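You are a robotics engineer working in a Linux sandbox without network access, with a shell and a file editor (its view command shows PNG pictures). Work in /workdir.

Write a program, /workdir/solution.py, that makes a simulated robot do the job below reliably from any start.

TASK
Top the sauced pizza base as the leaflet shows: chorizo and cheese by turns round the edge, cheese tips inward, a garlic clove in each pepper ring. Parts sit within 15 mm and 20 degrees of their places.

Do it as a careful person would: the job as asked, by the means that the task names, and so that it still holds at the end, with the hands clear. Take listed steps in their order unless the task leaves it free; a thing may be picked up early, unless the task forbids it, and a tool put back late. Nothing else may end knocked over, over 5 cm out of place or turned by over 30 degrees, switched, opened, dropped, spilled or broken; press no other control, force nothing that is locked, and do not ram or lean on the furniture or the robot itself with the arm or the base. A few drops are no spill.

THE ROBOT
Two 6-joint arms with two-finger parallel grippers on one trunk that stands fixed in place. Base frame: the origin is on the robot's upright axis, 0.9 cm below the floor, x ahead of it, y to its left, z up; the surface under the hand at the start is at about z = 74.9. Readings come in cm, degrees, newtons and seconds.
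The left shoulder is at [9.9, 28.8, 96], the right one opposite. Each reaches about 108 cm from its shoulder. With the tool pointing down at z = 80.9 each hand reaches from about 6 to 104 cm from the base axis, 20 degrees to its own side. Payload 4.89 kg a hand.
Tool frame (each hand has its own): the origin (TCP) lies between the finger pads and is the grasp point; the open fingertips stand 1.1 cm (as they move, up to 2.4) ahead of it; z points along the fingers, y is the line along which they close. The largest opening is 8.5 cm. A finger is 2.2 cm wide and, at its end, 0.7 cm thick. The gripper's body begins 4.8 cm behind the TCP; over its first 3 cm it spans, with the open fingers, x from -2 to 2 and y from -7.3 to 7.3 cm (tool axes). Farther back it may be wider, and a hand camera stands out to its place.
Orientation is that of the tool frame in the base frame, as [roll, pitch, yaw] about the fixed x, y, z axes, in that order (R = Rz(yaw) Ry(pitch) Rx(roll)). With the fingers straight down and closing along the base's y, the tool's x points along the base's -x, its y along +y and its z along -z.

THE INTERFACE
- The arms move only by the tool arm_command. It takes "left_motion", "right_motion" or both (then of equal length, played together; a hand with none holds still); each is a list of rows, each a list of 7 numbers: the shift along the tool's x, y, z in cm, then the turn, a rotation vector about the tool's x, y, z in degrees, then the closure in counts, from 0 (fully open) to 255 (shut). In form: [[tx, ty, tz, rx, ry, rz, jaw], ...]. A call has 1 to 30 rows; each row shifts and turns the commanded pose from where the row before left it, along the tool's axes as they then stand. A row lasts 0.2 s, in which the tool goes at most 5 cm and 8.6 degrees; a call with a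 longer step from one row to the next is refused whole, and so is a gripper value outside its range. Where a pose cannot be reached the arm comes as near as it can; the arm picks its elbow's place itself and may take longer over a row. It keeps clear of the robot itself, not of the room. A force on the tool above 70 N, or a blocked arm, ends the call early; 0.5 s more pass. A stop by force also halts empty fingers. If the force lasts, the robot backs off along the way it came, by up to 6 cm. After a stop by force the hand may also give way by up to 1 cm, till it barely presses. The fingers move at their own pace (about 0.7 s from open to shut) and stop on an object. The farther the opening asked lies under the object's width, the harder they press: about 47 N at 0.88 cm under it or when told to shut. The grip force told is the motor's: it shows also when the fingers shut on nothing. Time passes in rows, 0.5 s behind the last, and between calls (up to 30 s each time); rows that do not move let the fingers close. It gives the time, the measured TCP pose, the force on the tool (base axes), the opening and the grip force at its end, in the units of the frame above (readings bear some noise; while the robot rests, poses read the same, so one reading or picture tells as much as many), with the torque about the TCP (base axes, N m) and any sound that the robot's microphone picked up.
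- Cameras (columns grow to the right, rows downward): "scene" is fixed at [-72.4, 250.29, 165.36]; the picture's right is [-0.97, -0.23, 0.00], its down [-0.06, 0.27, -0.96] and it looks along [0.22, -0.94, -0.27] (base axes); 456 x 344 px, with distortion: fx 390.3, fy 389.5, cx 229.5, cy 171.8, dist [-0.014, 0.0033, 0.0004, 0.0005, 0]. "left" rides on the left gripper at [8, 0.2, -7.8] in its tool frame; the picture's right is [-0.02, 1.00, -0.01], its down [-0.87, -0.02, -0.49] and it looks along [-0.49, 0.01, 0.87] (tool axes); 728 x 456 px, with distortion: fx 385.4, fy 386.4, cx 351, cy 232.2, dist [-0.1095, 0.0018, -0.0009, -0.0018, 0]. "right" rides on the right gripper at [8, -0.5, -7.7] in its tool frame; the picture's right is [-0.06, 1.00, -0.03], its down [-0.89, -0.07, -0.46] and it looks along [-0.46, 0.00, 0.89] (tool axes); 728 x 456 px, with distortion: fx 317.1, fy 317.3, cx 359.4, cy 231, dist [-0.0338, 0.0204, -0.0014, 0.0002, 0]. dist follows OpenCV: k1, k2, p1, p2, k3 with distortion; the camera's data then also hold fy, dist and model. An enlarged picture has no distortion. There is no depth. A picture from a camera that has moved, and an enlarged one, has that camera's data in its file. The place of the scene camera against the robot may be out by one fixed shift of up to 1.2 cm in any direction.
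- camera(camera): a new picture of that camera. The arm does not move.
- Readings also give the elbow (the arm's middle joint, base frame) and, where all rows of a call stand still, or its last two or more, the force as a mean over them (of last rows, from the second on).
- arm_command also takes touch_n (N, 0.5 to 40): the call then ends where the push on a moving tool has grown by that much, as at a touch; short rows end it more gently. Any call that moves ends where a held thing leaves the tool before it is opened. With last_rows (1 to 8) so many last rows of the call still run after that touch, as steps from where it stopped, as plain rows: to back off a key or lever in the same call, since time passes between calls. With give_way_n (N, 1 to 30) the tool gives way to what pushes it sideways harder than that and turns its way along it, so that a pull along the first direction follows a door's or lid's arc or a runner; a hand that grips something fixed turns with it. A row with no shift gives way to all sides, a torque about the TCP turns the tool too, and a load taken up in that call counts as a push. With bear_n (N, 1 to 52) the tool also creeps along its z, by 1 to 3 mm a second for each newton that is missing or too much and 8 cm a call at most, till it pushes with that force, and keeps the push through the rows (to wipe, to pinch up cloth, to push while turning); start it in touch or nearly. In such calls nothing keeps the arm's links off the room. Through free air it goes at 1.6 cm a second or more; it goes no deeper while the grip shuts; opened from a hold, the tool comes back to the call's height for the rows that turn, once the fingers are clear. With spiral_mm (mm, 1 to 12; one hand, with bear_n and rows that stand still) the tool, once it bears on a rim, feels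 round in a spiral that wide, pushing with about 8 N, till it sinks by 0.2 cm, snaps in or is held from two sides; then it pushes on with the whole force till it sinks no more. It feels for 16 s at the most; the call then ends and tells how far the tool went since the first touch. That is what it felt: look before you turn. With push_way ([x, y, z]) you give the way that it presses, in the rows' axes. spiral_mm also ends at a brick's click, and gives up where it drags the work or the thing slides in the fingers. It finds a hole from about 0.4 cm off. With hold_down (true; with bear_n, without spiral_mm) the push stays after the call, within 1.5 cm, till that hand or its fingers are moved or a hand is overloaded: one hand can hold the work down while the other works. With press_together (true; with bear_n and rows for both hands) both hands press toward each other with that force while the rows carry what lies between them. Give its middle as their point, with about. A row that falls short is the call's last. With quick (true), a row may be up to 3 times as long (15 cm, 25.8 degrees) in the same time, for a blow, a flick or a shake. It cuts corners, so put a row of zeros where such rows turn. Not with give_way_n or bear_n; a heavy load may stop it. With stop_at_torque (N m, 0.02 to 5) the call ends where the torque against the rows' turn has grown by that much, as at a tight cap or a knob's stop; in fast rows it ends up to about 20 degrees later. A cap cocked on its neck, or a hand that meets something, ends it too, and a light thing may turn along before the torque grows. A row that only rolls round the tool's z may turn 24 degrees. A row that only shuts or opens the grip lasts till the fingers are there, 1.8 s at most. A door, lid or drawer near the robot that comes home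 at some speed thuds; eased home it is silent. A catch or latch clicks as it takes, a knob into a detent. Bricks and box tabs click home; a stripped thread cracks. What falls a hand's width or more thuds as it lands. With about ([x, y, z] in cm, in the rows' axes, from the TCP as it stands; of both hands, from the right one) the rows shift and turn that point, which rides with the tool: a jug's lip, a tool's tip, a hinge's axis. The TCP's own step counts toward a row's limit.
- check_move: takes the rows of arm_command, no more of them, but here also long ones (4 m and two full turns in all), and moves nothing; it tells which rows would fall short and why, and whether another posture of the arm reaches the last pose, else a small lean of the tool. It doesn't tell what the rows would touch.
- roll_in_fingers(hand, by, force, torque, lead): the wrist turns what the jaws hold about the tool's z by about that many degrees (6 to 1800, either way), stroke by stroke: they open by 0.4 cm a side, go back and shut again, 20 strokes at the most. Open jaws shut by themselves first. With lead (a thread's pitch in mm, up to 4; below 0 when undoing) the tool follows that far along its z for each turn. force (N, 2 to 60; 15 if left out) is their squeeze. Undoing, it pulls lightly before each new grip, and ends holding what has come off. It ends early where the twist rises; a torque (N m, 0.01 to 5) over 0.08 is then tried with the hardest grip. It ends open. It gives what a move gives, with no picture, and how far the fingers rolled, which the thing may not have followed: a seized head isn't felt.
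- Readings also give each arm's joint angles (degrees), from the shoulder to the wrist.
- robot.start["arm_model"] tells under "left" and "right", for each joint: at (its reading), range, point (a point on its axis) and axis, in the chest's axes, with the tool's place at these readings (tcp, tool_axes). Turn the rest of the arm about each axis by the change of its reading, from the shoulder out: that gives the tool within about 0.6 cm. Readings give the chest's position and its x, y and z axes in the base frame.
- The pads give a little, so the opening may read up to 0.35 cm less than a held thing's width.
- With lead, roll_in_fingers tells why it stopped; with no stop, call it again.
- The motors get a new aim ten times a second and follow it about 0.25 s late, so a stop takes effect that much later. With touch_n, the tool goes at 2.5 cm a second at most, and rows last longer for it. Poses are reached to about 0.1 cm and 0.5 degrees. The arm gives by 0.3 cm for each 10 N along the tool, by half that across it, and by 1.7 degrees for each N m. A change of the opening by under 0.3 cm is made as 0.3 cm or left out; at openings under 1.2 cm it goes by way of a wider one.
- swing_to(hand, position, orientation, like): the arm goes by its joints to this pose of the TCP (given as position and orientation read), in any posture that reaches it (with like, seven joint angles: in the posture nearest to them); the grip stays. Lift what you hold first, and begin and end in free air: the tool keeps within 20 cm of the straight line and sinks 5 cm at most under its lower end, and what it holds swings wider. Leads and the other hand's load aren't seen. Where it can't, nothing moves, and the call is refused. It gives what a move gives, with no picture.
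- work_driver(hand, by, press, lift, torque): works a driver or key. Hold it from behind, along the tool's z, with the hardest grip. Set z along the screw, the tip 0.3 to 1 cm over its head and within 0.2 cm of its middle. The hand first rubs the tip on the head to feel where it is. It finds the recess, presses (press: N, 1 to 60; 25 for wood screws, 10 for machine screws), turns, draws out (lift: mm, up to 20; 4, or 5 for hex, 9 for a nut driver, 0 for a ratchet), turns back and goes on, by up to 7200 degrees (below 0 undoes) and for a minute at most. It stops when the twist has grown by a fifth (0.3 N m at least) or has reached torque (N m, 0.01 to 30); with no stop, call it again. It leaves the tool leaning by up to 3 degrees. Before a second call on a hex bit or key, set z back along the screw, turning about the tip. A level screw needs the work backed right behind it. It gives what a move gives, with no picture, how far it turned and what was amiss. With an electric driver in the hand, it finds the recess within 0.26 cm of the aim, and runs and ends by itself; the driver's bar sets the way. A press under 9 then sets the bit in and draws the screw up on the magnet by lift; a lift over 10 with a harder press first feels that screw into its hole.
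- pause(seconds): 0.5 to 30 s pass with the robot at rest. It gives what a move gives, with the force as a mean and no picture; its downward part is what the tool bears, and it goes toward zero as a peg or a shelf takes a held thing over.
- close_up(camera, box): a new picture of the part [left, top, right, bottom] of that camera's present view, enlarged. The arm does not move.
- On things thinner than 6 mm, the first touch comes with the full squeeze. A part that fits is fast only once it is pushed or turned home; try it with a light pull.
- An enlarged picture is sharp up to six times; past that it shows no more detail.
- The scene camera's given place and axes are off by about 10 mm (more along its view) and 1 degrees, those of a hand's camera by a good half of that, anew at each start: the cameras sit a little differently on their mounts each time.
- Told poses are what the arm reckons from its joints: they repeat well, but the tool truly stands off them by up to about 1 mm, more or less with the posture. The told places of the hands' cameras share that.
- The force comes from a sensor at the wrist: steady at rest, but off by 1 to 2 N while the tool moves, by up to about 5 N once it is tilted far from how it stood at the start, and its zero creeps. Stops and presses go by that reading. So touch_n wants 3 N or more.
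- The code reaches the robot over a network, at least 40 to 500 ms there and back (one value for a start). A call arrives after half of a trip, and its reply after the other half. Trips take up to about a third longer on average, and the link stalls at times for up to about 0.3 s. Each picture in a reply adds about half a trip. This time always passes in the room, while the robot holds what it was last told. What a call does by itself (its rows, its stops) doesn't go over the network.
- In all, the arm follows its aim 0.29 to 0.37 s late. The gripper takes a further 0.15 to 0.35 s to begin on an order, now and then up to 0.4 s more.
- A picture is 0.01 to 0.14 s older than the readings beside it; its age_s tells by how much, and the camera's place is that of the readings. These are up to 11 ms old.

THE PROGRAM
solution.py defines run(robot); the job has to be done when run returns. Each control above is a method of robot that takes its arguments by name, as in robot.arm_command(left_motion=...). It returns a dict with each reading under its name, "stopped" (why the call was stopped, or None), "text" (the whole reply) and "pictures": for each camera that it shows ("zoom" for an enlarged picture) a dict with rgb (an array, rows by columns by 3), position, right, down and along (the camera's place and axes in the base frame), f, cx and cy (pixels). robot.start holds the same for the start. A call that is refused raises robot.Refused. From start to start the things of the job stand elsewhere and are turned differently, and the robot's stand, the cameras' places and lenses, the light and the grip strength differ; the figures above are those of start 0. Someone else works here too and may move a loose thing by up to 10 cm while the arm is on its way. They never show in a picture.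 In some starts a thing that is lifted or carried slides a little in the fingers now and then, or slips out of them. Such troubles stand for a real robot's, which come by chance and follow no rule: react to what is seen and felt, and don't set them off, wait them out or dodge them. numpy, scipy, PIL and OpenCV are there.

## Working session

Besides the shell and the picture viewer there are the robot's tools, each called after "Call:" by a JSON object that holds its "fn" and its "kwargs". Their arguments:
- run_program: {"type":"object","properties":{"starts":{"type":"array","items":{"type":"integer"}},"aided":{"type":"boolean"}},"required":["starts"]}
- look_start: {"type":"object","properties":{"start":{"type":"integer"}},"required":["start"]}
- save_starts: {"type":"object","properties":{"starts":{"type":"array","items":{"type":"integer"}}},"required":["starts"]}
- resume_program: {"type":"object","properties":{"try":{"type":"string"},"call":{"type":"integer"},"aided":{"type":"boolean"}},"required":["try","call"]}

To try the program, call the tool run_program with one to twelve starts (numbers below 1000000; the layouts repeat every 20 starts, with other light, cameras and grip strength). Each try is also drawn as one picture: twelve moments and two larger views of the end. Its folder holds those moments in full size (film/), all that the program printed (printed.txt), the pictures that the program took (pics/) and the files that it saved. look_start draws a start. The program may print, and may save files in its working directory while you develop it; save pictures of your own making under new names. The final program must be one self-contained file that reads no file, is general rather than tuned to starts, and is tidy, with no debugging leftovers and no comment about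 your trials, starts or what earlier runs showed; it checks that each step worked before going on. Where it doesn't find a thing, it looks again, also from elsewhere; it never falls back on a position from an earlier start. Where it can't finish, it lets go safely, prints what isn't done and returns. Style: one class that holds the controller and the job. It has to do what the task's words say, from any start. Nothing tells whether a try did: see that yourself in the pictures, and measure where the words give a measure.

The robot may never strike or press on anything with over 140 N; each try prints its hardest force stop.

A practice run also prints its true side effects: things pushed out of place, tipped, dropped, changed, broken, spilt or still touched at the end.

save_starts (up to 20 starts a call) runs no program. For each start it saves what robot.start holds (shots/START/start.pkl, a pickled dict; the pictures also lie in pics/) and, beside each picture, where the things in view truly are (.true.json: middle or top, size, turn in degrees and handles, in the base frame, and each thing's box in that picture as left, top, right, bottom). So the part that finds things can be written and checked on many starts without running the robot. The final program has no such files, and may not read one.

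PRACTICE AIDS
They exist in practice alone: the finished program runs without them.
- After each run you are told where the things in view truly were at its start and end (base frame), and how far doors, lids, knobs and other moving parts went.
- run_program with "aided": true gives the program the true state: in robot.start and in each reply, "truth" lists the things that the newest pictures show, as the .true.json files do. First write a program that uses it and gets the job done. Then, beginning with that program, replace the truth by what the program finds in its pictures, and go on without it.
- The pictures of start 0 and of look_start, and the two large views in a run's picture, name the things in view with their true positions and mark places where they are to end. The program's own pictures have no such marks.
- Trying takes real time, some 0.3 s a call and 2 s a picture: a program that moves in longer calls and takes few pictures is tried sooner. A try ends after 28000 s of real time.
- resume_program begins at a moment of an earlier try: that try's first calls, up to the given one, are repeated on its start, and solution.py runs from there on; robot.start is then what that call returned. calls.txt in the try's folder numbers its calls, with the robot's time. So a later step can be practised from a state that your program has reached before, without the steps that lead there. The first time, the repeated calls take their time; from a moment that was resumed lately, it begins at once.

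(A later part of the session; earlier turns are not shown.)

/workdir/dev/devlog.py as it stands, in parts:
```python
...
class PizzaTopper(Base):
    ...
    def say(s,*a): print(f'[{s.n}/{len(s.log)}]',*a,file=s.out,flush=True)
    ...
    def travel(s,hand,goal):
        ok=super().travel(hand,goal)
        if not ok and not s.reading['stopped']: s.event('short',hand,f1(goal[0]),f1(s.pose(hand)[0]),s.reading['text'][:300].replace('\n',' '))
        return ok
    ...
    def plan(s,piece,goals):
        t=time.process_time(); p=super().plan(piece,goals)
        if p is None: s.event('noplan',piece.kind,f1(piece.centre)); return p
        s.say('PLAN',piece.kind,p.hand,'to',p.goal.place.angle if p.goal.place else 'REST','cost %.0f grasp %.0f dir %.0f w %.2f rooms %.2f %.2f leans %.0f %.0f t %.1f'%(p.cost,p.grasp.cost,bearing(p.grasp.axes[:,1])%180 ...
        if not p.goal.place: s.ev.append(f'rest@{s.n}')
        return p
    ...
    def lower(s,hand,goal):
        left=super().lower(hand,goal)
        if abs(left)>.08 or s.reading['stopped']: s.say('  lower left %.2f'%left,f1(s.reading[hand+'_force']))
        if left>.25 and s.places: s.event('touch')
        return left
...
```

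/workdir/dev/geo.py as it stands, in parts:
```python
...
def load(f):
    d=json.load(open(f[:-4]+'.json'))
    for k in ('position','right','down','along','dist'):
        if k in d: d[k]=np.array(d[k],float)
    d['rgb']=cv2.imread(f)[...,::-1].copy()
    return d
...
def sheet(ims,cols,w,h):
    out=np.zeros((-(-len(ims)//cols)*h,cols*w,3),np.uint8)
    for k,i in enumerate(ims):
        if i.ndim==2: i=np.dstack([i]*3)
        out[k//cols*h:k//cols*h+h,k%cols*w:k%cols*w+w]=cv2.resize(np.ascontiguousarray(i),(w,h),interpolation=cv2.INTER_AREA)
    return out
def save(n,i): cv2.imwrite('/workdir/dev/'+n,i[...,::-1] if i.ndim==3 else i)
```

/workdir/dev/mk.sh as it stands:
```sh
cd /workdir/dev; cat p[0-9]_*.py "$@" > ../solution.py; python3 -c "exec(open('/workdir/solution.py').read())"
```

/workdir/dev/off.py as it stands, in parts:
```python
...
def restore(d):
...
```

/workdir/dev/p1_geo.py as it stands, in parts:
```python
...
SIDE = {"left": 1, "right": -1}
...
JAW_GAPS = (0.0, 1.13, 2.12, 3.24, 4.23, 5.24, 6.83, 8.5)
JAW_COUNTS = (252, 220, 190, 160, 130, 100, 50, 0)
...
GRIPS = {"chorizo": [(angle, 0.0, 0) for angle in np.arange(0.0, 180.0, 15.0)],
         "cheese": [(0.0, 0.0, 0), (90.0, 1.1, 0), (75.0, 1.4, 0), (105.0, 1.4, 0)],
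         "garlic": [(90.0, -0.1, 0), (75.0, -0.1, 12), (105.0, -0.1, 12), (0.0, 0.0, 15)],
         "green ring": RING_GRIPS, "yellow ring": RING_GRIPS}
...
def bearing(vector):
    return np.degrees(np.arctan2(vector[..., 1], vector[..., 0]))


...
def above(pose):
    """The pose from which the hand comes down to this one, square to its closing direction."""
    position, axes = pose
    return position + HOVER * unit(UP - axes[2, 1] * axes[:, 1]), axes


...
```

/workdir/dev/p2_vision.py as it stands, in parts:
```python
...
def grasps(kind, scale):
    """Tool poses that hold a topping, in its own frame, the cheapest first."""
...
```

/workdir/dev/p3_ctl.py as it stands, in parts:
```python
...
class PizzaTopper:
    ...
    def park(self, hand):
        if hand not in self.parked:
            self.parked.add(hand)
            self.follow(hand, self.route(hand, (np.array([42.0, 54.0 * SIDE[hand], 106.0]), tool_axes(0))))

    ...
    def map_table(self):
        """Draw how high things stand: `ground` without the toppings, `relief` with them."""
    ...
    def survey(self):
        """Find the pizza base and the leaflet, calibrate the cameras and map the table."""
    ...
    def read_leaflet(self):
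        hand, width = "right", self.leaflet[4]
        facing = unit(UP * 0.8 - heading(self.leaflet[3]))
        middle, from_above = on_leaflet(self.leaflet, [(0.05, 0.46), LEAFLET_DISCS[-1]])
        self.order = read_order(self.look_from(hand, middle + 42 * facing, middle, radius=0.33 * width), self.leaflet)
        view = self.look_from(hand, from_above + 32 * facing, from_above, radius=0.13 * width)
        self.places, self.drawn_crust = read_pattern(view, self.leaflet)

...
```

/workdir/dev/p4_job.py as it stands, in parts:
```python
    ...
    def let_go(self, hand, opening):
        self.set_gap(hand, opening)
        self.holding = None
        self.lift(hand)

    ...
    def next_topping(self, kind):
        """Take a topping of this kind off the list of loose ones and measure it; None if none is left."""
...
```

Call:
{"fn": "run_program", "kwargs": {"starts": [2,3,4,13], "aided": true}}

```text
start 2: the program ran to its end; ended at 1576 s after 850 calls; force stops 0; side effects: none; picture: runs/009_start2/film.png
truly, at the start (base frame, cm): chorizo slice middle [78.0, 16.3, 74.9], turned -120.0 degrees; sheep cheese piece middle [71.1, -50.4, 75.0], turned 26.0 degrees; chorizo slice middle [56.5, 10.1, 74.9], turned 66.0 degrees; sheep cheese piece middle [40.8, -20.3, 73.8], turned -66.0 degrees; chorizo slice middle [43.9, 2.1, 73.8], turned -12.0 degrees; sheep cheese piece middle [61.0, -28.0, 75.0], turned 171.0 degrees; chorizo slice middle [82.1, 20.6, 73.8], turned 174.0 degrees; chorizo slice middle [78.5, 36.2, 73.8], turned 111.0 degrees; sheep cheese piece middle [43.4, -31.6, 73.8], turned 4.0 degrees; chorizo slice middle [62.0, 15.1, 74.9], turned -104.0 degrees; sheep cheese piece middle [64.5, -55.5, 73.8],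 turned -100.0 degrees; yellow pepper ring middle [67.2, -32.0, 75.0], turned -51.0 degrees; garlic clove middle [91.9, 23.3, 74.0], turned -54.0 degrees; green pepper ring middle [64.1, -42.4, 75.0], turned -171.0 degrees; yellow pepper ring middle [67.1, 27.6, 75.0], turned -89.0 degrees; garlic clove middle [80.0, 8.0, 74.0], turned 103.0 degrees
truly, at the end (base frame, cm): chorizo slice middle [71.3, -1.4, 75.0], turned -59.0 degrees; sheep cheese piece middle [74.2, -5.8, 75.0], turned 17.0 degrees; chorizo slice middle [57.3, -16.3, 75.0], turned 127.0 degrees; sheep cheese piece middle [62.0, -18.8, 75.0], turned -103.0 degrees; chorizo slice middle [61.3, 1.0, 75.0], turned -54.0 degrees; sheep cheese piece middle [54.6, -11.9, 75.0], turned -164.0 degrees; chorizo slice middle [74.3, -11.1, 75.0], turned 173.0 degrees; sheep cheese piece middle [56.7, -1.8, 75.0], turned 136.0 degrees; chorizo slice middle [54.3, -6.5, 75.0], turned 101.0 degrees; sheep cheese piece middle [66.6, 1.2, 75.0], turned 76.0 degrees; chorizo slice middle [67.3, -18.6, 75.0], turned -165.0 degrees; sheep cheese piece middle [71.9, -15.9, 75.0], turned -44.0 degrees; yellow pepper ring middle [68.7, -9.9, 75.0], turned -104.0 degrees; garlic clove middle [39.2, -8.5, 74.0], turned -42.0 degrees; green pepper ring middle [63.3, -13.3, 75.0], turned 167.0 degrees; garlic clove middle [65.5, -4.3, 75.2], turned 76.0 degrees
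[ WARN:0@1326.896] global loadsave.cpp:1063 imwrite_ Unsupported depth image for selected encoder is fallbacked to CV_8U.
TRUE worst (9.00 3.00 1.00)
grip 36.6 force 3.9 real 1327s rest@157 rest@196 pickfail@198 rest@202 short@203 pickfail@203 rest@207 pickfail@209 rest@213 pickfail@215 rest@219 pickfail@221 rest@225 pickfail@227 rest@231 pickfail@233 rest@237 pickfail@239 rest@243 pickfail@245 rest@249 pickfail@251 rest@255 pickfail@257 rest@261 pickfail@263 rest@267 pickfail@269 rest@273 pickfail@275
Not done; still to be laid: garlic, garlic, garlic

start 3: the program ran to its end; ended at 2588 s after 1306 calls; force stops 0; side effects: basque cheese broken; picture: runs/009_start3/film.png
truly, at the start (base frame, cm): chorizo slice middle [53.9, 35.2, 75.2], turned 8.0 degrees; sheep cheese piece middle [70.7, -37.7, 75.2], turned 167.0 degrees; chorizo slice middle [61.9, 34.3, 75.2], turned -17.0 degrees; sheep cheese piece middle [49.4, -53.0, 74.1], turned -19.0 degrees; chorizo slice middle [81.5, 12.1, 74.1], turned 2.0 degrees; sheep cheese piece middle [58.2, -55.9, 74.1], turned 86.0 degrees; sheep cheese piece middle [48.1, -10.5, 74.1], turned -10.0 degrees; chorizo slice middle [54.3, 29.8, 75.2], turned -103.0 degrees; sheep cheese piece middle [81.9, -22.9, 74.1], turned 160.0 degrees; chorizo slice middle [46.2, 23.0, 74.1], turned -154.0 degrees; sheep cheese piece middle [62.1, -45.4, 75.2], turned 13.0 degrees; green pepper ring middle [74.4, -29.5, 75.2], turned 57.0 degrees; garlic clove middle [76.9, 26.0, 75.4], turned -95.0 degrees; yellow pepper ring middle [66.8, 22.3, 75.2], turned -150.0 degrees; garlic clove middle [78.7, -32.9, 75.4], turned -11.0 degrees; green pepper ring middle [74.8, 13.1, 75.2], turned 24.0 degrees
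truly, at the end (base frame, cm): chorizo slice middle [72.8, 2.3, 75.3], turned 7.0 degrees; sheep cheese piece middle [57.7, -10.5, 75.3], turned -155.0 degrees; chorizo slice middle [71.5, -15.6, 75.3], turned -93.0 degrees; sheep cheese piece middle [76.2, -1.7, 75.3], turned 26.0 degrees; chorizo slice middle [77.1, -7.0, 75.3], turned 12.0 degrees; sheep cheese piece middle [58.6, -0.3, 75.3], turned 145.0 degrees; chorizo slice middle [62.5, 3.0, 75.3], turned -130.0 degrees; sheep cheese piece middle [75.4, -11.9, 75.3], turned -34.0 degrees; chorizo slice middle [61.3, -14.7, 75.3], turned 138.0 degrees; sheep cheese piece middle [66.2, -16.2, 75.3], turned -94.0 degrees; chorizo slice middle [56.7, -5.4, 75.3], turned -158.0 degrees; sheep cheese piece middle [67.7, 4.1, 75.3], turned 85.0 degrees; green pepper ring middle [71.4, -6.5, 75.3], turned 84.0 degrees; yellow pepper ring middle [67.3, -1.6, 75.3], turned 176.0 degrees; garlic clove middle [71.4, -6.5, 75.5], turned -4.0 degrees; green pepper ring middle [62.4, -5.8, 75.3], turned -5.0 degrees
[ WARN:0@2180.915] global loadsave.cpp:1063 imwrite_ Unsupported depth image for selected encoder is fallbacked to CV_8U.
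TRUE worst (9.00 1.50 0.00)
grip 11.9 force 4.0 real 2181s slip@125 search@125 search@177 rest@240 rest@262 touch@270 notthere@279 rest@284 rest@305 pickfail@340 notthere@382 notthere@387 notthere@391 notthere@395 search@395 rest@432 notthere@470 notthere@475 notthere@479 notthere@484 search@484 notthere@522 notthere@526 notthere@530 notthere@534 search@534 notthere@572 notthere@576 notthere@580 notthere@584
Not done; still to be laid: garlic

start 4: the program ran to its end; ended at 3975 s after 1878 calls; force stops 0; side effects: basque chorizo broken; basque chorizo broken; basque chorizo broken; basque chorizo broken; basque chorizo broken; basque ring green broken; picture: runs/009_start4/film.png
truly, at the start (base frame, cm): chorizo slice middle [58.6, 46.3, 75.7], turned -13.0 degrees; sheep cheese piece middle [59.0, -32.2, 74.6], turned 62.0 degrees; chorizo slice middle [50.5, 37.5, 74.6], turned -131.0 degrees; sheep cheese piece middle [53.2, 3.5, 74.6], turned 120.0 degrees; chorizo slice middle [36.7, 39.5, 74.6], turned 32.0 degrees; sheep cheese piece middle [71.4, -9.7, 75.8], turned -89.0 degrees; chorizo slice middle [94.2, 53.5, 74.6], turned 30.0 degrees; sheep cheese piece middle [52.3, -13.5, 74.6], turned -46.0 degrees; chorizo slice middle [46.3, 43.7, 74.6], turned 54.0 degrees; sheep cheese piece middle [81.0, -0.2, 75.8], turned -48.0 degrees; chorizo slice middle [45.7, 19.1, 74.6], turned -124.0 degrees; sheep cheese piece middle [87.0, -12.6, 75.8], turned -54.0 degrees; green pepper ring middle [77.7, -6.1, 75.8], turned -167.0 degrees; garlic clove middle [82.6, 45.2, 75.9], turned 11.0 degrees; yellow pepper ring middle [72.8, 40.2, 75.8], turned -131.0 degrees; garlic clove middle [84.9, -8.8, 75.9], turned -151.0 degrees
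truly, at the end (base frame, cm): chorizo slice middle [80.8, 15.3, 75.8], turned -51.0 degrees; sheep cheese piece middle [63.9, 24.5, 75.8], turned 135.0 degrees; chorizo slice middle [61.1, 20.1, 75.8], turned -72.0 degrees; sheep cheese piece middle [78.2, 10.6, 75.8], turned -44.0 degrees; sheep cheese piece middle [61.3, 14.8, 75.8], turned -164.0 degrees; chorizo slice middle [95.2, 53.7, 74.6], turned 48.0 degrees; sheep cheese piece middle [80.7, 20.4, 75.8], turned 17.0 degrees; chorizo slice middle [46.5, 44.0, 74.6], turned 54.0 degrees; sheep cheese piece middle [73.5, 27.3, 75.8], turned 77.0 degrees; chorizo slice middle [46.1, 19.0, 74.6], turned -120.0 degrees; sheep cheese piece middle [68.6, 7.8, 75.8], turned -103.0 degrees; green pepper ring middle [64.2, 10.3, 75.8], turned -60.0 degrees; garlic clove middle [70.0, 13.5, 76.0], turned -107.0 degrees; yellow pepper ring middle [70.2, 13.3, 75.8], turned 166.0 degrees; garlic clove middle [75.6, 16.1, 76.0], turned -11.0 degrees; green pepper ring middle [75.6, 16.3, 75.8], turned 163.0 degrees
[ WARN:0@3240.055] global loadsave.cpp:1063 imwrite_ Unsupported depth image for selected encoder is fallbacked to CV_8U.
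TRUE worst (9.00 3.00 5.00)
grip 16.7 force 3.9 real 3240s pickfail@90 pickfail@108 touch@121 notthere@130 off@130 short@131 touch@143 search@148 search@181 search@214 search@247 notthere@288 off@288 pickfail@341 touch@372 rest@382 rest@402 pickfail@415 notthere@419 notthere@436 notthere@440 notthere@444 notthere@448 search@448 rest@486 short@528 short@530 pickfail@530 pickfail@547 pickfail@564
Not done; still to be laid: green ring, green ring, chorizo, chorizo, chorizo

start 13: the program ran to its end; ended at 2505 s after 1262 calls; force stops 0; side effects: basque chorizo broken; basque cheese broken; basque chorizo broken; basque chorizo broken; picture: runs/009_start13/film.png
truly, at the start (base frame, cm): chorizo slice middle [53.9, 29.8, 74.3], turned 75.0 degrees; sheep cheese piece middle [61.7, -31.2, 75.4], turned 126.0 degrees; chorizo slice middle [43.9, 38.3, 74.3], turned -99.0 degrees; sheep cheese piece middle [72.8, -15.0, 75.4], turned -149.0 degrees; chorizo slice middle [77.1, 41.3, 75.4], turned -122.0 degrees; sheep cheese piece middle [98.0, -23.3, 74.3], turned 2.0 degrees; chorizo slice middle [72.4, 26.6, 75.4], turned 40.0 degrees; sheep cheese piece middle [76.7, -38.9, 74.3], turned -34.0 degrees; chorizo slice middle [100.7, 35.2, 74.3], turned -157.0 degrees; chorizo slice middle [56.6, 23.4, 74.3], turned 175.0 degrees; sheep cheese piece middle [58.4, -13.0, 74.3], turned 106.0 degrees; green pepper ring middle [70.1, 53.2, 74.3], turned -106.0 degrees; garlic clove middle [90.5, 39.5, 75.6], turned 125.0 degrees; garlic clove middle [91.7, -18.1, 74.5], turned -168.0 degrees; green pepper ring middle [78.9, -32.6, 75.4], turned 16.0 degrees; garlic clove middle [88.6, 35.4, 75.6], turned -100.0 degrees
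truly, at the end (base frame, cm): chorizo slice middle [80.2, -2.3, 75.4], turned 24.0 degrees; sheep cheese piece middle [66.8, -1.5, 75.5], turned -140.0 degrees; chorizo slice middle [67.8, 11.9, 75.4], turned -101.0 degrees; sheep cheese piece middle [71.9, 14.0, 75.5], turned 102.0 degrees; chorizo slice middle [64.4, 3.0, 75.4], turned -119.0 degrees; sheep cheese piece middle [82.9, 1.7, 75.5], turned -19.0 degrees; chorizo slice middle [77.1, 13.8, 75.4], turned 111.0 degrees; sheep cheese piece middle [75.7, -4.6, 75.5], turned -78.0 degrees; chorizo slice middle [83.4, 6.6, 75.4], turned -79.0 degrees; sheep cheese piece middle [81.1, 11.1, 75.5], turned 40.0 degrees; chorizo slice middle [70.6, -4.8, 75.4], turned -173.0 degrees; sheep cheese piece middle [65.0, 7.8, 75.5], turned 161.0 degrees; green pepper ring middle [76.6, 1.6, 75.5], turned -141.0 degrees; garlic clove middle [70.6, 2.1, 75.6], turned -138.0 degrees; yellow pepper ring middle [77.1, 7.5, 75.5], turned -47.0 degrees; garlic clove middle [77.1, 7.6, 75.6], turned 41.0 degrees
[ WARN:0@2086.707] global loadsave.cpp:1063 imwrite_ Unsupported depth image for selected encoder is fallbacked to CV_8U.
TRUE worst (0.62 2.50 0.00)
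grip 7.8 force 5.7 real 2086s rest@159 rest@180 notthere@202 rest@207 rest@267 pickfail@341 pickfail@404 pickfail@421 pickfail@462 pickfail@521 pickfail@538 pickfail@555 pickfail@561 pickfail@578 pickfail@595 pickfail@612 pickfail@629 pickfail@646 pickfail@652 pickfail@669 pickfail@686 pickfail@703 touch@711 pickfail@713 pickfail@730 pickfail@747 pickfail@764 pickfail@829 rest@833 touch@841
Not done; still to be laid: chorizo
```

```bash
cd /workdir/runs; head -75 009_start4/log.txt | cut -c1-260
```

```text
[60/28] STOCK yel(79,-14)0.59 gre(78,-6)0.57 gre(74,54)0.56 yel(73,40)0.52 che(71,-10)0.75 gar(85,-9)0.74 cho(94,53)0.73 gar(80,-21)0.71 cho(46,44)0.70 cho(46,19)0.67 cho(59,46)0.67 cho(51,37)0.66 che(59,-32)0.64 gar(81,36)0.63 che(81,-0)0.63 gar(83,45)0.63 ch
[64/28]   STOP stopped in row 16 (right hand): the force on the tool changed by as much as was asked; the commanded pose now lies on the row's line, as far
[65/28] STOCK yel(79,-14)0.59 gre(78,-6)0.57 gre(74,54)0.56 yel(73,40)0.52 che(71,-10)0.75 gar(85,-9)0.74 cho(94,53)0.73 gar(80,-21)0.71 cho(46,44)0.70 cho(46,19)0.67 cho(51,37)0.67 cho(59,46)0.66 che(59,-32)0.64 gar(83,45)0.63 gar(81,36)0.63 che(81,-0)0.63 ch
[73/32] PIZZA (71.07 17.60 75.45) -14.0 k 0.970 table 74.22
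[77/34]   fit thorough 2 cheese (81.0 -0.2 75.9) d (0.04 0.08 0.00) yaw -49 (-1) tilt 0 score 0.57 up true-me (-0.05 0.04 -0.05) yaw 1 tilt 0
[77/34]   fit thorough 2 green ring (77.8 -6.1 75.9) d (0.17 0.09 0.00) yaw 105 (1) tilt 0 score 0.49 up true-me (-0.10 0.05 -0.05) yaw -2 tilt 0
[77/34] PLAN green ring right to 180.0 cost 1 grasp 0 dir 0 w 4.91 rooms 1.30 1.30 leans 0 0 t 0.0
[79/35]   fit level 1 green ring (77.7 -6.2 75.9) d (-0.11 -0.01 0.00) yaw 105 (-0) tilt 0 score 0.40 up true-me (0.01 0.06 -0.05) yaw -2 tilt 0
[82/35]   STOP stopped in row 2 (right hand): the held thing left the tool; the commanded pose is now the measured one
[88/35]   squeeze False ask 4.24 (-0.32) gap 4.20 F 0.2
[90/35] !! pickfail green ring
[95/37]   fit thorough 2 green ring (74.0 54.6 75.9) d (0.11 0.17 0.00) yaw 152 (-3) tilt 0 score 0.53 up true-me (-0.07 0.05 -0.05) yaw 0 tilt 0
[95/37] PLAN green ring left to 0.0 cost 1 grasp 0 dir 0 w 4.91 rooms 1.30 1.30 leans 0 0 t 0.0
[97/38]   fit level 1 green ring (73.9 54.5 75.9) d (-0.11 -0.10 0.00) yaw 151 (-1) tilt 0 score 0.46 up true-me (0.04 0.15 -0.05) yaw 1 tilt 0
[99/38]   lower left 0.09 (0.7 -0.1 0.5)
[100/38]   STOP stopped in row 2 (left hand): the held thing left the tool; the commanded pose is now the measured one
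[106/38]   squeeze False ask 4.24 (-0.32) gap 4.17 F 0.0
[108/38] !! pickfail green ring
[112/40]   fit thorough 2 green ring (73.8 54.6 75.7) d (-0.14 0.05 -0.12) yaw 153 (1) tilt 24 score 0.37 up true-me (0.07 -0.00 0.07) yaw -1 tilt 0
[112/40] PLAN green ring left to 0.0 cost 5 grasp 2 dir 90 w 4.91 rooms 1.30 1.30 leans 9 15 t 0.0
[114/41]   fit level 1 green ring (74.0 54.6 75.7) d (0.13 -0.03 0.00) yaw 154 (2) tilt 24 score 0.47 up true-me (-0.06 0.02 0.07) yaw -2 tilt 0
[117/41]   squeeze True ask 4.56 (0.00) gap 4.40 F 3.8
[119/41]   carried F 3.8
[121/42]   STOP stopped in row 16 (left hand): the force on the tool changed by as much as was asked; the commanded pose now lies on the row's line, as far 
[121/42]   lower left 0.63 (0.0 -1.3 0.0)
[121/42] !! touch
[126/43]   fit level 1 green ring (75.4 16.6 75.9) d (-0.08 0.05 0.00) yaw 168 (2) tilt 0 score 0.00 up true-me (0.51 -0.05 -0.08) yaw -2 tilt 0
[130/45]   fit thorough 2 green ring (75.9 16.5 75.8) d (0.43 0.02 -0.11) yaw -104 (-0) tilt 23 score 0.00 up true-me (0.00 -0.02 0.02) yaw 0 tilt 0
[130/45] !! notthere green ring (75.5 16.5 75.9)
[130/45] !! off green ring
[131/45] !! short left (83.2 -0.7 89.4) (82.9 0.5 89.4) clock: 304.2 left_position: [82.91, 0.53, 89.37] left_orientation: [-157.3, -14.9, 169.8] left_force: [0.1, 0.5, 0.8] left_wrist_torque: [-0.03, 0.0, 0.04] left_finger_gap: 8.48 left_grasp_force: 0.0 left
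[134/47]   fit thorough 2 cheese (81.0 -0.3 75.9) d (-0.05 -0.06 0.00) yaw -48 (1) tilt 0 score 0.67 up true-me (0.01 0.10 -0.05) yaw 0 tilt 0
[134/47]   fit thorough 2 green ring (77.7 -6.2 75.7) d (-0.07 -0.07 -0.13) yaw 104 (-1) tilt 19 score 0.36 up true-me (-0.03 0.12 0.08) yaw 1 tilt 0
[134/47] PLAN green ring left to 0.0 cost 5 grasp 2 dir 90 w 4.91 rooms 1.30 1.30 leans 4 15 t 0.0
[136/48]   fit level 1 green ring (77.8 -6.3 75.7) d (0.02 -0.06 0.00) yaw 104 (-0) tilt 19 score 0.44 up true-me (-0.05 0.18 0.08) yaw 1 tilt 0
[139/48]   squeeze True ask 4.56 (0.00) gap 4.59 F 4.8
[141/48]   carried F 4.1
[143/49]   STOP stopped in row 15 (left hand): the force on the tool changed by as much as was asked; the commanded pose now lies on the row's line, as far 
[143/49]   lower left 0.81 (-0.5 -0.8 -0.1)
[143/49] !! touch
[148/50]   fit level 1 green ring (76.0 16.4 75.9) d (0.55 -0.06 0.00) yaw 167 (1) tilt 0 score 0.37 up true-me (-0.32 0.16 -0.08) yaw -2 tilt 0
[148/50] !! search
[181/66] STOCK yel(79,-14)0.60 yel(73,40)0.50 che(71,-10)0.75 gar(85,-9)0.75 cho(94,53)0.73 cho(51,37)0.70 che(81,-0)0.68 gar(80,-21)0.67 gar(81,36)0.64 gar(83,45)0.64 cho(59,46)0.63 che(59,-32)0.63 cho(46,19)0.61 cho(37,39)0.60 che(53,3)0.60 che(52,-14)0.57 c
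[181/66] !! search
[214/82] STOCK yel(79,-14)0.61 yel(73,40)0.49 che(71,-10)0.73 cho(94,53)0.73 gar(80,-21)0.72 cho(46,44)0.69 cho(51,37)0.65 cho(59,46)0.63 gar(85,-9)0.62 gar(83,45)0.62 gar(81,36)0.62 cho(46,19)0.58 che(53,3)0.57 cho(37,39)0.56 che(59,-32)0.53 che(87,-13)0.48 c
[214/82] !! search
[247/98] STOCK yel(79,-14)0.60 yel(73,40)0.48 che(71,-10)0.75 gar(85,-9)0.74 cho(94,53)0.72 cho(46,44)0.71 gar(80,-21)0.70 cho(46,19)0.68 cho(51,37)0.67 cho(59,46)0.67 che(59,-32)0.63 gar(83,45)0.62 gar(81,36)0.62 che(81,-0)0.62 cho(37,39)0.57 che(52,-14)0.57 
[247/98] !! search
[280/114] STOCK yel(79,-14)0.61 yel(73,40)0.50 gar(85,-9)0.75 che(71,-10)0.75 cho(94,53)0.74 cho(51,37)0.70 che(81,-0)0.69 gar(80,-21)0.67 gar(81,36)0.64 gar(83,45)0.64 cho(59,46)0.63 cho(37,39)0.62 che(59,-32)0.61 cho(46,19)0.61 che(53,3)0.58 che(52,-14)0.58 
[280/114] INSPECT
[284/116] PIZZA (71.04 17.55 75.45) -14.0 k 0.970 table 74.22
[284/116]   fit level 2 green ring (76.2 16.6 75.9) d (0.23 0.16 0.00) yaw 168 (1) tilt 0 score 0.00 up true-me (-0.52 0.05 -0.08) yaw -3 tilt 0
[288/118]   fit thorough 2 green ring (75.7 16.6 76.1) d (-0.28 0.17 0.21) yaw 177 (10) tilt 23 score 0.00 up true-me (-0.01 0.03 -0.29) yaw -12 tilt 0
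[288/118] !! notthere green ring (76.0 16.4 75.9)
[288/118] !! off green ring
[293/120]   fit thorough 2 garlic (80.4 -21.4 76.0) d (0.13 -0.02 0.00) yaw -174 (4) tilt 0 score 0.67 up true-me (-0.07 0.05 -0.10) yaw -0 tilt 0
[293/120]   fit thorough 2 yellow ring (78.8 -13.9 75.9) d (0.01 0.05 0.00) yaw 147 (-1) tilt 0 score 0.55 up true-me (-0.09 -0.01 -0.05) yaw 2 tilt 0
[293/120] PLAN yellow ring right to 90.0 cost 3 grasp 0 dir 90 w 4.91 rooms 1.30 1.30 leans 0 0 t 0.0
[295/121]   fit level 1 yellow ring (78.7 -13.9 75.9) d (-0.12 -0.04 0.00) yaw 149 (2) tilt 0 score 0.48 up true-me (0.03 0.02 -0.05) yaw 0 tilt 0
[297/121]   lower left -0.09 (-0.7 -0.3 0.4)
[298/121]   squeeze True ask 4.56 (0.00) gap 4.59 F 3.7
[300/121]   carried F 3.7
[306/123]   fit level 1 yellow ring (72.3 21.8 75.9) d (0.18 -0.11 0.00) yaw -99 (5) tilt 0 score 0.43 up true-me (-0.22 0.06 -0.08) yaw -3 tilt 0
[311/125]   fit thorough 2 garlic (72.0 34.2 74.8) d (-0.06 0.25 0.00) yaw 165 (-20) tilt 0 score 0.07 down 
[311/125]   fit thorough 2 yellow ring (72.8 40.1 75.9) d (0.12 0.10 0.00) yaw 49 (1) tilt 0 score 0.51 up true-me (-0.04 0.08 -0.05) yaw -0 tilt 0
[311/125] PLAN yellow ring left to 270.0 cost 1 grasp 0 dir 90 w 4.91 rooms 1.30 1.30 leans 0 0 t 0.0
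[313/126]   fit level 1 yellow ring (72.8 40.0 75.9) d (-0.09 -0.09 0.00) yaw 46 (-3) tilt 0 score 0.43 up true-me (0.05 0.17 -0.05) yaw 3 tilt 0
[316/126]   squeeze True ask 4.56 (0.00) gap 4.40 F 4.5
[318/126]   carried F 3.4
[320/127]   lower left 0.09 (0.7 -0.2 0.8)
[324/128]   fit level 1 yellow ring (70.0 13.4 75.9) d (0.05 0.25 0.00) yaw 77 (1) tilt 0 score 0.44 up true-me (0.00 -0.10 -0.08) yaw -1 tilt 0
[324/128] INSPECT
[328/130] PIZZA (71.05 17.56 75.45) -14.0 k 0.970 table 74.22
[328/130]   fit level 2 yellow ring (72.3 21.8 75.9) d (-0.05 -0.04 0.00) yaw -11 (-2) tilt 0 score 0.56 up true-me (-0.18 0.09 -0.08) yaw -1 tilt 0
[328/130]   fit level 2 yellow ring (70.1 13.4 75.9) d (0.06 -0.03 0.00) yaw 163 (-4) tilt 0 score 0.54 up true-me (-0.06 -0.08 -0.08) yaw 3 tilt 0
```

```bash
cd /workdir/runs; for s in 2 3 13 4; do echo == $s; grep -E "PLAN|squeeze" 009_start$s/log.txt | awk '/PLAN/{k=$3; for(i=1;i<=NF;i++){if($i=="dir")d=$(i+1); if($i=="w")w=$(i+1); if($i=="grasp")g=$(i+1)}} /squeeze/{printf "%s d%s g%s w%s %s %s gap%s F%s; ",substr(k,1,3),d,g,w,substr($3,1,1),$6,$8,$10}' | cut -c1-1500; echo; done
```

```text
== 2
yel d90 g0 w4.99 T (0.00) gap4.95 F22.9; yel d0 g0 w4.99 T (0.00) gap4.93 F24.9; gre d90 g0 w4.99 T (0.00) gap4.75 F13.7; gre d0 g0 w4.99 T (0.00) gap4.75 F14.8; gar d90 g0 w1.48 T (0.00) gap1.43 F5.2; gar d90 g9 w1.48 T (0.00) gap1.36 F3.2; cho d105 g0 w3.60 T (0.00) gap3.32 F2.9; cho d105 g0 w3.60 T (0.00) gap3.32 F2.7; cho d90 g0 w3.61 T (0.00) gap3.19 F4.0; cho d75 g0 w3.60 T (0.00) gap3.32 F2.4; cho d60 g0 w3.61 T (0.00) gap3.19 F3.8; cho d75 g0 w3.60 T (0.00) gap3.28 F2.7; che d90 g0 w3.06 T (0.00) gap3.04 F15.5; che d90 g0 w3.06 T (-0.10) gap3.04 F9.0; che d90 g0 w3.06 T (0.00) gap3.04 F5.1; che d0 g0 w3.85 T (0.00) gap3.85 F7.5; che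 d90 g2 w3.06 T (0.00) gap3.08 F4.0; che d90 g0 w3.06 T (-0.10) gap3.04 F11.9; che d90 g0 w3.06 T (0.00) gap2.99 F36.6; che d90 g0 w3.06 T (0.00) gap3.04 F5.9; che d90 g0 w3.06 T (0.00) gap3.04 F5.3; che d0 g0 w3.85 T (0.00) gap3.81 F11.4; che d90 g0 w3.06 T (0.00) gap3.04 F4.5; che d90 g2 w3.06 T (0.00) gap3.04 F14.4; che d90 g0 w3.06 T (0.00) gap3.04 F4.3; che d0 g24 w3.85 T (0.00) gap3.81 F7.6; 

== 3
gre d0 g0 w4.99 T (0.00) gap4.88 F11.9; gre d90 g0 w4.99 T (0.00) gap4.72 F6.3; yel d90 g10 w4.99 T (0.00) gap4.91 F11.5; yel d0 g0 w4.99 T (0.00) gap4.88 F11.7; yel d0 g0 w4.99 T (0.00) gap4.75 F5.1; gar d90 g0 w1.48 T (0.00) gap1.44 F3.4; gar d90 g0 w1.48 T (0.00) gap1.44 F3.5; gar d90 g0 w1.48 T (0.00) gap1.44 F2.8; gar d90 g0 w1.48 T (0.00) gap1.44 F4.1; gar d90 g9 w1.48 F (-0.32) gap1.04 F0.0; gar d90 g9 w1.48 T (-0.10) gap1.40 F4.4; gar d90 g9 w1.48 T (0.00) gap1.40 F3.0; gar d90 g0 w1.48 T (0.00) gap1.44 F3.7; gar d90 g9 w1.48 T (0.00) gap1.40 F2.6; cho d60 g0 w3.61 T (0.00) gap3.47 F4.2; cho d120 g0 w3.61 T (0.00) gap3.44 F3.3; cho d120 g0 w3.61 T (0.00) gap3.40 F3.4; cho d60 g0 w3.61 T (0.00) gap3.44 F3.2; cho d150 g0 w3.61 T (-0.10) gap3.37 F4.4; cho d75 g0 w3.60 T (0.00) gap3.40 F3.4; che d90 g2 w3.06 T (-0.32) gap2.81 F4.6; che d90 g0 w3.06 T (-0.20) gap2.81 F2.5; che d90 g0 w3.06 T (0.00) gap3.01 F3.4; che d90 g0 w3.06 T (0.00) gap3.01 F4.2; che d90 g0 w3.06 T (0.00) gap3.01 F4.0; che d105 g70 w2.95 T (-0.32) gap2.56 F2.3; 

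== 13
gre d0 g0 w4.65 T (0.00) gap4.40 F3.7; gre d0 g0 w4.65 T (0.00) gap4.48 F7.8; yel d0 g0 w4.65 T (0.00) gap4.44 F6.5; yel d0 g0 w4.65 T (0.00) gap4.40 F4.9; gar d90 g0 w1.38 T (0.00) gap1.32 F2.6; gar d0 g17 w2.39 T (-0.10) gap2.20 F2.5; gar d90 g0 w1.38 T (0.00) gap1.36 F3.7; gar d90 g9 w1.38 T (0.00) gap1.28 F2.3; gar d90 g9 w1.38 T (-0.10) gap1.28 F4.7; gar d90 g0 w1.38 T (0.00) gap1.36 F2.4; gar d90 g9 w1.38 T (-0.10) gap1.28 F4.2; gar d90 g9 w1.38 T (-0.10) gap1.28 F3.4; cho d75 g2 w3.35 T (-0.10) gap2.60 F3.7; cho d60 g2 w3.36 T (-0.32) gap2.84 F2.1; cho d120 g0 w3.36 T (-0.32) gap2.88 F2.8; cho d75 g0 w3.35 F (-0.32) gap2.72 F1.9; cho d60 g2 w3.36 F (-0.32) gap2.84 F0.7; cho d90 g0 w3.36 T (-0.32) gap2.88 F3.0; cho d105 g0 w3.35 F (-0.32) gap3.35 F1.3; cho d75 g2 w3.35 T (-0.32) gap2.84 F2.5; cho d120 g0 w3.36 T (-0.10) gap3.00 F2.1; cho d75 g2 w3.35 F (-0.32) gap2.81 F0.0; cho d30 g2 w3.36 F (-0.32) gap2.84 F1.9; cho d0 g39 w3.36 F (-0.32) gap2.81 F0.5; cho d0 g9 w3.36 F (-0.32) gap2.81 F1.9; cho d0 g39 w3.36 F (-0.32) gap2.76 F0.2; cho d60 g9 w3.36 F (-0.32) gap2.84 F1.3; cho d30 g39 w3.36 F (-0.32) gap3.64 F1.1; cho d105 g50 w3.35 F (-0.32) gap2.76 F1.5; cho d60 g39 w3.36 F (-0.32) gap2.76 F0.1; cho d90 g39 w3.36 F (-0.32) gap2.76 F1.6; cho d60 g2 w3.36 F (-0.32) gap3.76 F0.0; cho d15 g2 w3.35 F (-0.32) gap3.00 F1.5; cho d0 g2 w3.36 F (-0.32) gap2.76 F0.9; cho d0 g2 w3.36 F (-0.32) gap2.81 F0.4; che d90 g2 w2.85 T (-0.20) gap2.68 F2.8; che d90 g2 w2.85 T (-0.20) gap2

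== 4
gre d0 g0 w4.91 F (-0.32) gap4.20 F0.2; gre d0 g0 w4.91 F (-0.32) gap4.17 F0.0; gre d90 g2 w4.91 T (0.00) gap4.40 F3.8; gre d90 g2 w4.91 T (0.00) gap4.59 F4.8; yel d90 g0 w4.91 T (0.00) gap4.59 F3.7; yel d90 g0 w4.91 T (0.00) gap4.40 F4.5; gar d90 g0 w1.46 T (0.00) gap1.40 F16.7; gar d90 g0 w1.46 T (0.00) gap1.40 F5.6; gar d0 g15 w2.52 T (0.00) gap2.49 F9.1; gar d90 g0 w1.46 T (0.00) gap1.40 F5.3; gar d90 g0 w1.46 F (-0.32) gap0.87 F0.0; gar d90 g9 w1.46 T (0.00) gap1.37 F3.0; gar d90 g0 w1.46 T (0.00) gap1.40 F5.5; gar d90 g9 w1.46 T (-0.10) gap1.37 F7.6; cho d120 g0 w3.55 F (-0.32) gap2.91 F0.2; cho d120 g0 w3.55 F (-0.32) gap2.77 F0.6; cho d75 g0 w3.54 F (-0.32) gap2.88 F0.5; cho d90 g0 w3.55 F (-0.32) gap3.00 F0.0; cho d120 g0 w3.55 T (-0.32) gap2.88 F2.5; cho d90 g22 w3.55 F (-0.32) gap2.91 F0.1; cho d15 g2 w3.54 F (-0.32) gap2.91 F0.0; cho d150 g0 w3.55 F (-0.32) gap2.97 F0.9; cho d75 g2 w3.54 F (-0.32) gap2.83 F1.0; cho d60 g9 w3.55 T (-0.32) gap3.00 F3.2; cho d75 g2 w3.54 F (-0.32) gap2.77 F0.9; cho d75 g9 w3.54 F (-0.32) gap2.83 F2.0; cho d90 g20 w3.55 T (-0.32) gap2.83 F2.2; cho d45 g39 w3.54 F (-0.32) gap2.91 F0.1; cho d45 g2 w3.54 T (-0.20) gap3.08 F2.5; cho d30 g39 w3.55 F (-0.32) gap2.97 F1.0; cho d150 g2 w3.55 T (-0.32) gap2.88 F2.1; cho d60 g2 w3.55 F (-0.32) gap2.97 F0.1; cho d150 g2 w3.55 F (-0.32) gap2.80 F1.0; che d90 g0 w3.01 T (0.00) gap3.00 F5.7; che d90 g0 w3.01 T (0.00) gap3.00 F5.8; che d90 g0 w3.01 T (0.00) gap3.00 F5.7; che d90 g2 w3.01 T (0.00) ga
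```

```bash
cd /workdir/dev; grep -n -A22 "PLAN chorizo" ../runs/009_start4/log.txt | head -50 | cut -c1-200; cat > t12.py <<'EOF'
from off import *
s=restore('/workdir/runs/'+sys.argv[1])
idx=[int(a) for a in sys.argv[2:]]
save('t.png',sheet([load(s.log[i-1]['file'])['rgb'] for i in idx],3,480,300))
EOF
grep -m3 -B1 "PLAN chorizo" ../runs/009_start4/log.txt | cut -c1-30; ls ../runs/009_start4; sed -n 78,92p ../runs/009_start4/calls.txt
```

```text
160:[529/196] PLAN chorizo left to 0.0 cost 2 grasp 0 dir 135 w 3.54 rooms 0.90 1.30 leans 0 0 t 0.7
161-[530/196] !! short left (94.3 53.4 81.2) (92.5 52.7 103.1) clock: 1156.4 left_position: [92.54, 52.7, 103.1] left_orientation: [-177.8, 2.0, 177.9] left_force: [0.0, 0.1, 0.4] left_wrist_torque: [
162-[530/196] !! pickfail chorizo
163-[534/198]   fit thorough 2 chorizo (45.6 19.0 74.6) d (-0.09 0.03 0.00) yaw -39 (-6) tilt 0 score 0.65 up true-me (0.07 0.08 -0.00) yaw 5 tilt 0
164:[534/198] PLAN chorizo left to 0.0 cost 0 grasp 0 dir 120 w 3.55 rooms 1.30 1.30 leans 0 0 t 0.9
165-[536/199]   fit level 1 chorizo (45.6 19.0 74.6) d (0.00 0.02 0.00) yaw -38 (1) tilt 0 score 0.71 up true-me (0.07 0.06 -0.00) yaw 4 tilt 0
166-[545/199]   STOP stopped in row 2 (left hand): the held thing left the tool; the commanded pose is now the measured one
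167-[545/199]   squeeze False ask 2.98 (-0.32) gap 2.91 F 0.2
168-[547/199] !! pickfail chorizo
169-[551/201]   fit thorough 2 chorizo (46.4 43.6 74.6) d (-0.00 0.02 0.00) yaw -14 (1) tilt 0 score 0.65 up true-me (-0.09 0.07 -0.00) yaw -7 tilt 0
170:[551/201] PLAN chorizo left to 0.0 cost 0 grasp 0 dir 120 w 3.55 rooms 1.30 1.30 leans 0 0 t 0.7
171-[553/202]   fit level 1 chorizo (46.4 43.7 74.6) d (-0.03 0.02 0.00) yaw -42 (2) tilt 0 score 0.72 up true-me (-0.06 0.05 -0.00) yaw 6 tilt 0
172-[558/202]   STOP stopped in row 2 (left hand): the held thing left the tool; the commanded pose is now the measured one
173-[562/202]   squeeze False ask 2.98 (-0.32) gap 2.77 F 0.6
174-[564/202] !! pickfail chorizo
175-[567/203] !! short left (94.5 57.8 89.5) (91.4 54.8 104.0) clock: 1233.9 left_position: [91.38, 54.8, 103.98] left_orientation: [-169.2, 0.2, -167.2] left_force: [0.0, -0.7, 1.2] left_wrist_torque
176-[568/204]   fit thorough 2 chorizo (94.3 53.4 74.6) d (-0.03 -0.02 0.00) yaw -49 (3) tilt 0 score 0.71 up true-me (-0.07 0.10 -0.00) yaw 4 tilt 0
177:[568/204] PLAN chorizo left to 0.0 cost 3 grasp 0 dir 75 w 3.54 rooms 1.30 1.30 leans 0 0 t 0.6
178-[570/205]   fit level 1 chorizo (94.3 53.4 74.6) d (0.05 -0.03 0.00) yaw -53 (-4) tilt 0 score 0.68 up true-me (-0.12 0.14 -0.00) yaw -7 tilt 0
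179-[573/205]   STOP stopped in row 2 (left hand): the held thing left the tool; the commanded pose is now the measured one
180-[579/205]   squeeze False ask 2.97 (-0.32) gap 2.88 F 0.5
181-[581/205] !! pickfail chorizo
182-[585/207]   fit thorough 2 chorizo (50.6 37.4 74.6) d (0.02 -0.04 0.00) yaw 9 (-1) tilt 0 score 0.63 up true-me (-0.08 0.07 -0.00) yaw -5 tilt 0
183:[585/207] PLAN chorizo left to 0.0 cost 0 grasp 0 dir 90 w 3.55 rooms 1.30 1.30 leans 0 0 t 0.9
184-[587/208]   fit level 1 chorizo (50.6 37.5 74.6) d (-0.01 0.05 0.00) yaw 28 (4) tilt 0 score 0.71 up true-me (-0.07 0.02 -0.00) yaw 6 tilt 0
185-[596/208]   STOP stopped in row 2 (left hand): the held thing left the tool; the commanded pose is now the measured one
186-[596/208]   squeeze False ask 2.98 (-0.32) gap 3.00 F 0.0
187-[598/208] !! pickfail chorizo
188-[602/210]   fit thorough 2 garlic (57.3 48.6 74.8) d (0.23 0.49 -1.20) yaw 82 (-166) tilt 0 score 0.18 up 
189-[602/210]   fit thorough 2 chorizo (58.7 46.3 75.8) d (0.09 0.13 0.00) yaw -4 (7) tilt 0 score 0.62 up true-me (-0.09 -0.04 -0.10) yaw 6 tilt 0
190:[602/210] PLAN chorizo left to 0.0 cost 0 grasp 0 dir 120 w 3.55 rooms 1.30 1.30 leans 0 0 t 1.0
191-[604/211]   fit level 1 chorizo (58.6 46.3 75.8) d (-0.09 -0.08 0.00) yaw -9 (-5) tilt 0 score 0.66 up true-me (-0.00 0.04 -0.10) yaw -4 tilt 0
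192-[613/211]   squeeze True ask 2.98 (-0.32) gap 2.88 F 2.5
193-[615/211]   carried F 1.8
194-[621/213]   fit level 1 chorizo (80.8 15.2 75.8) d (-0.01 0.11 0.00) yaw -51 (-7) tilt 0 score 0.49 up true-me (-0.03 0.09 -0.04) yaw 0 tilt 0
195-[625/215]   fit thorough 2 chorizo (94.4 53.5 74.6) d (0.10 0.12 0.04) yaw -21 (-2) tilt 15 score 0.57 up true-me (-0.06 0.08 -0.04) yaw 7 tilt 0
196:[625/215] PLAN chorizo left to 180.0 cost 25 grasp 22 dir 90 w 3.55 rooms 1.30 1.30 leans 9 15 t 0.4
197-[627/216]   fit level 1 chorizo (94.4 53.6 74.6) d (0.07 0.08 0.00) yaw -14 (7) tilt 15 score 0.49 up true-me (-0.14 0.01 -0.04) yaw -0 tilt 0
198-[636/216]   squeeze False ask 2.98 (-0.32) gap 2.91 F 0.1
199-[638/216] !! pickfail chorizo
200-[642/218]   fit thorough 2 chorizo (45.6 19.0 74.5) d (-0.04 -0.03 -0.13) yaw -50 (4) tilt 25 score 0.50 up true-me (0.01 0.11 0.12) yaw 0 tilt 0
201:[642/218] PLAN chorizo left to 180.0 cost 16 grasp 9 dir 30 w 3.55 rooms 1.30 1.30 leans 6 30 t 2.0
202-[644/219]   fit level 1 chorizo (45.6 18.7 74.5) d (-0.03 -0.32 0.00) yaw -62 (3) tilt 25 score 0.20 up true-me (0.04 0.43 0.12) yaw -3 tilt 0
203-[644/219] !! pickfail chorizo
204-[648/221]   fit thorough 2 chorizo (46.4 43.7 74.5) d (-0.04 0.10 -0.11) yaw -28 (1) tilt 17 score 0.52 up true-me (-0.05 -0.03 0.11) yaw 5 tilt 0
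205:[648/221] PLAN chorizo left to 180.0 cost 5 grasp 2 dir 15 w 3.54 rooms 1.30 1.30 leans 3 15 t 1.3
206-[650/222]   fit level 1 chorizo (46.4 43.3 74.5) d (0.02 -0.42 0.00) yaw -21 (7) tilt 17 score 0.33 up true-me (-0.08 0.39 0.11) yaw -2 tilt 0
207-[655/222]   STOP stopped in row 2 (left hand): the held thing left the tool; the commanded pose is now the measured one
208-[659/222]   STOP stopped in row 2 (left hand): the held thing left the tool; the commanded pose is now the measured one
209-[659/222]   squeeze False ask 2.97 (-0.32) gap 2.91 F 0.0
[529/196]   fit thorough 2 cho
[529/196] PLAN chorizo left to
--
[534/198]   fit thorough 2 cho
[534/198] PLAN chorizo left to
--
[551/201]   fit thorough 2 cho
[551/201] PLAN chorizo left to
calls.txt
data.pkl
film
film.png
log.txt
pics
printed.txt
solution.py
top.png
78 192.8 s arm_command
79 193.2 s close_up
80 195.2 s arm_command
81 200.2 s arm_command
82 202.4 s arm_command
83 204.1 s arm_command
84 205.9 s arm_command
85 207.4 s arm_command
86 209.2 s arm_command
87 210.9 s arm_command
88 212.7 s arm_command
89 214.4 s arm_command
90 217.0 s arm_command
91 221.4 s arm_command
92 224.6 s arm_command
```

```bash
cd /workdir/dev; python3 t12.py 009_start4 36 39 43 197 217 211
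```

```text
(no output)
```

View /workdir/dev/t.png

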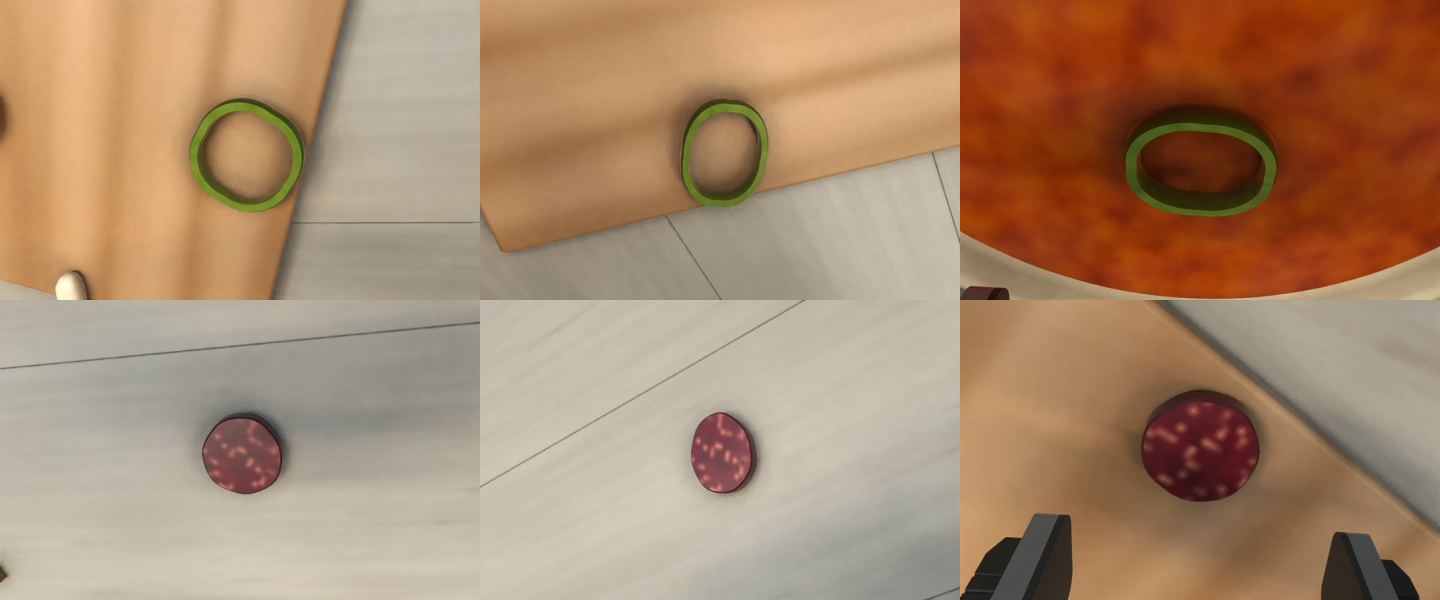

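```bash
cd /workdir/dev
cat > exp1.py <<'EOF'


def run(robot):
    s=PizzaTopper(robot)
    for h in SIDE: s.park(h)
    s.survey(); s.read_leaflet()
    for kind,grip in (('green ring',(0.,0.,0)),('yellow ring',(90.,0.,0)),('chorizo',None),('cheese',(0.,0.,0)),('cheese',(90.,1.1,0)),('garlic',None)):
        if grip: GRIPS[kind]=[grip]; grasps.cache_clear()
        p=s.next_topping(kind); s.map_table(); plan=s.plan(p,[SimpleNamespace(centre=p.centre,axes=p.axes,cost=0,place=None)])
        h=plan.hand; s.gap[h]=plan.width+1; s.travel(h,above(plan.pick)); s.lower(h,plan.pick)
        c0=round(np.interp(plan.width+.25,JAW_GAPS,JAW_COUNTS)); o=[]; hit=0
        for c in range(c0,c0+20):
            r=s.robot.arm_command(**{h+'_motion':[[0]*6+[c-12]]+[[0]*6+[c]]}); s.reading=r
            o.append('%.2f:%.2f/%.1f%s'%(np.interp(-c,-np.array(JAW_COUNTS),JAW_GAPS)-plan.width,r[h+'_finger_gap']-plan.width,r[h+'_grasp_force'],'S' if r['stopped'] else ''))
            hit+=hit>0 or r[h+'_grasp_force']>.7
            if hit>6: break
        s.say('CURVE',kind,h,'dir %.0f w %.2f'%(bearing(plan.grasp.axes[:,1])%180,plan.width),' '.join(o))
        s.let_go(h,plan.width+1)
EOF
sh mk.sh devlog.py exp1.py
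```

```text
(no output)
```

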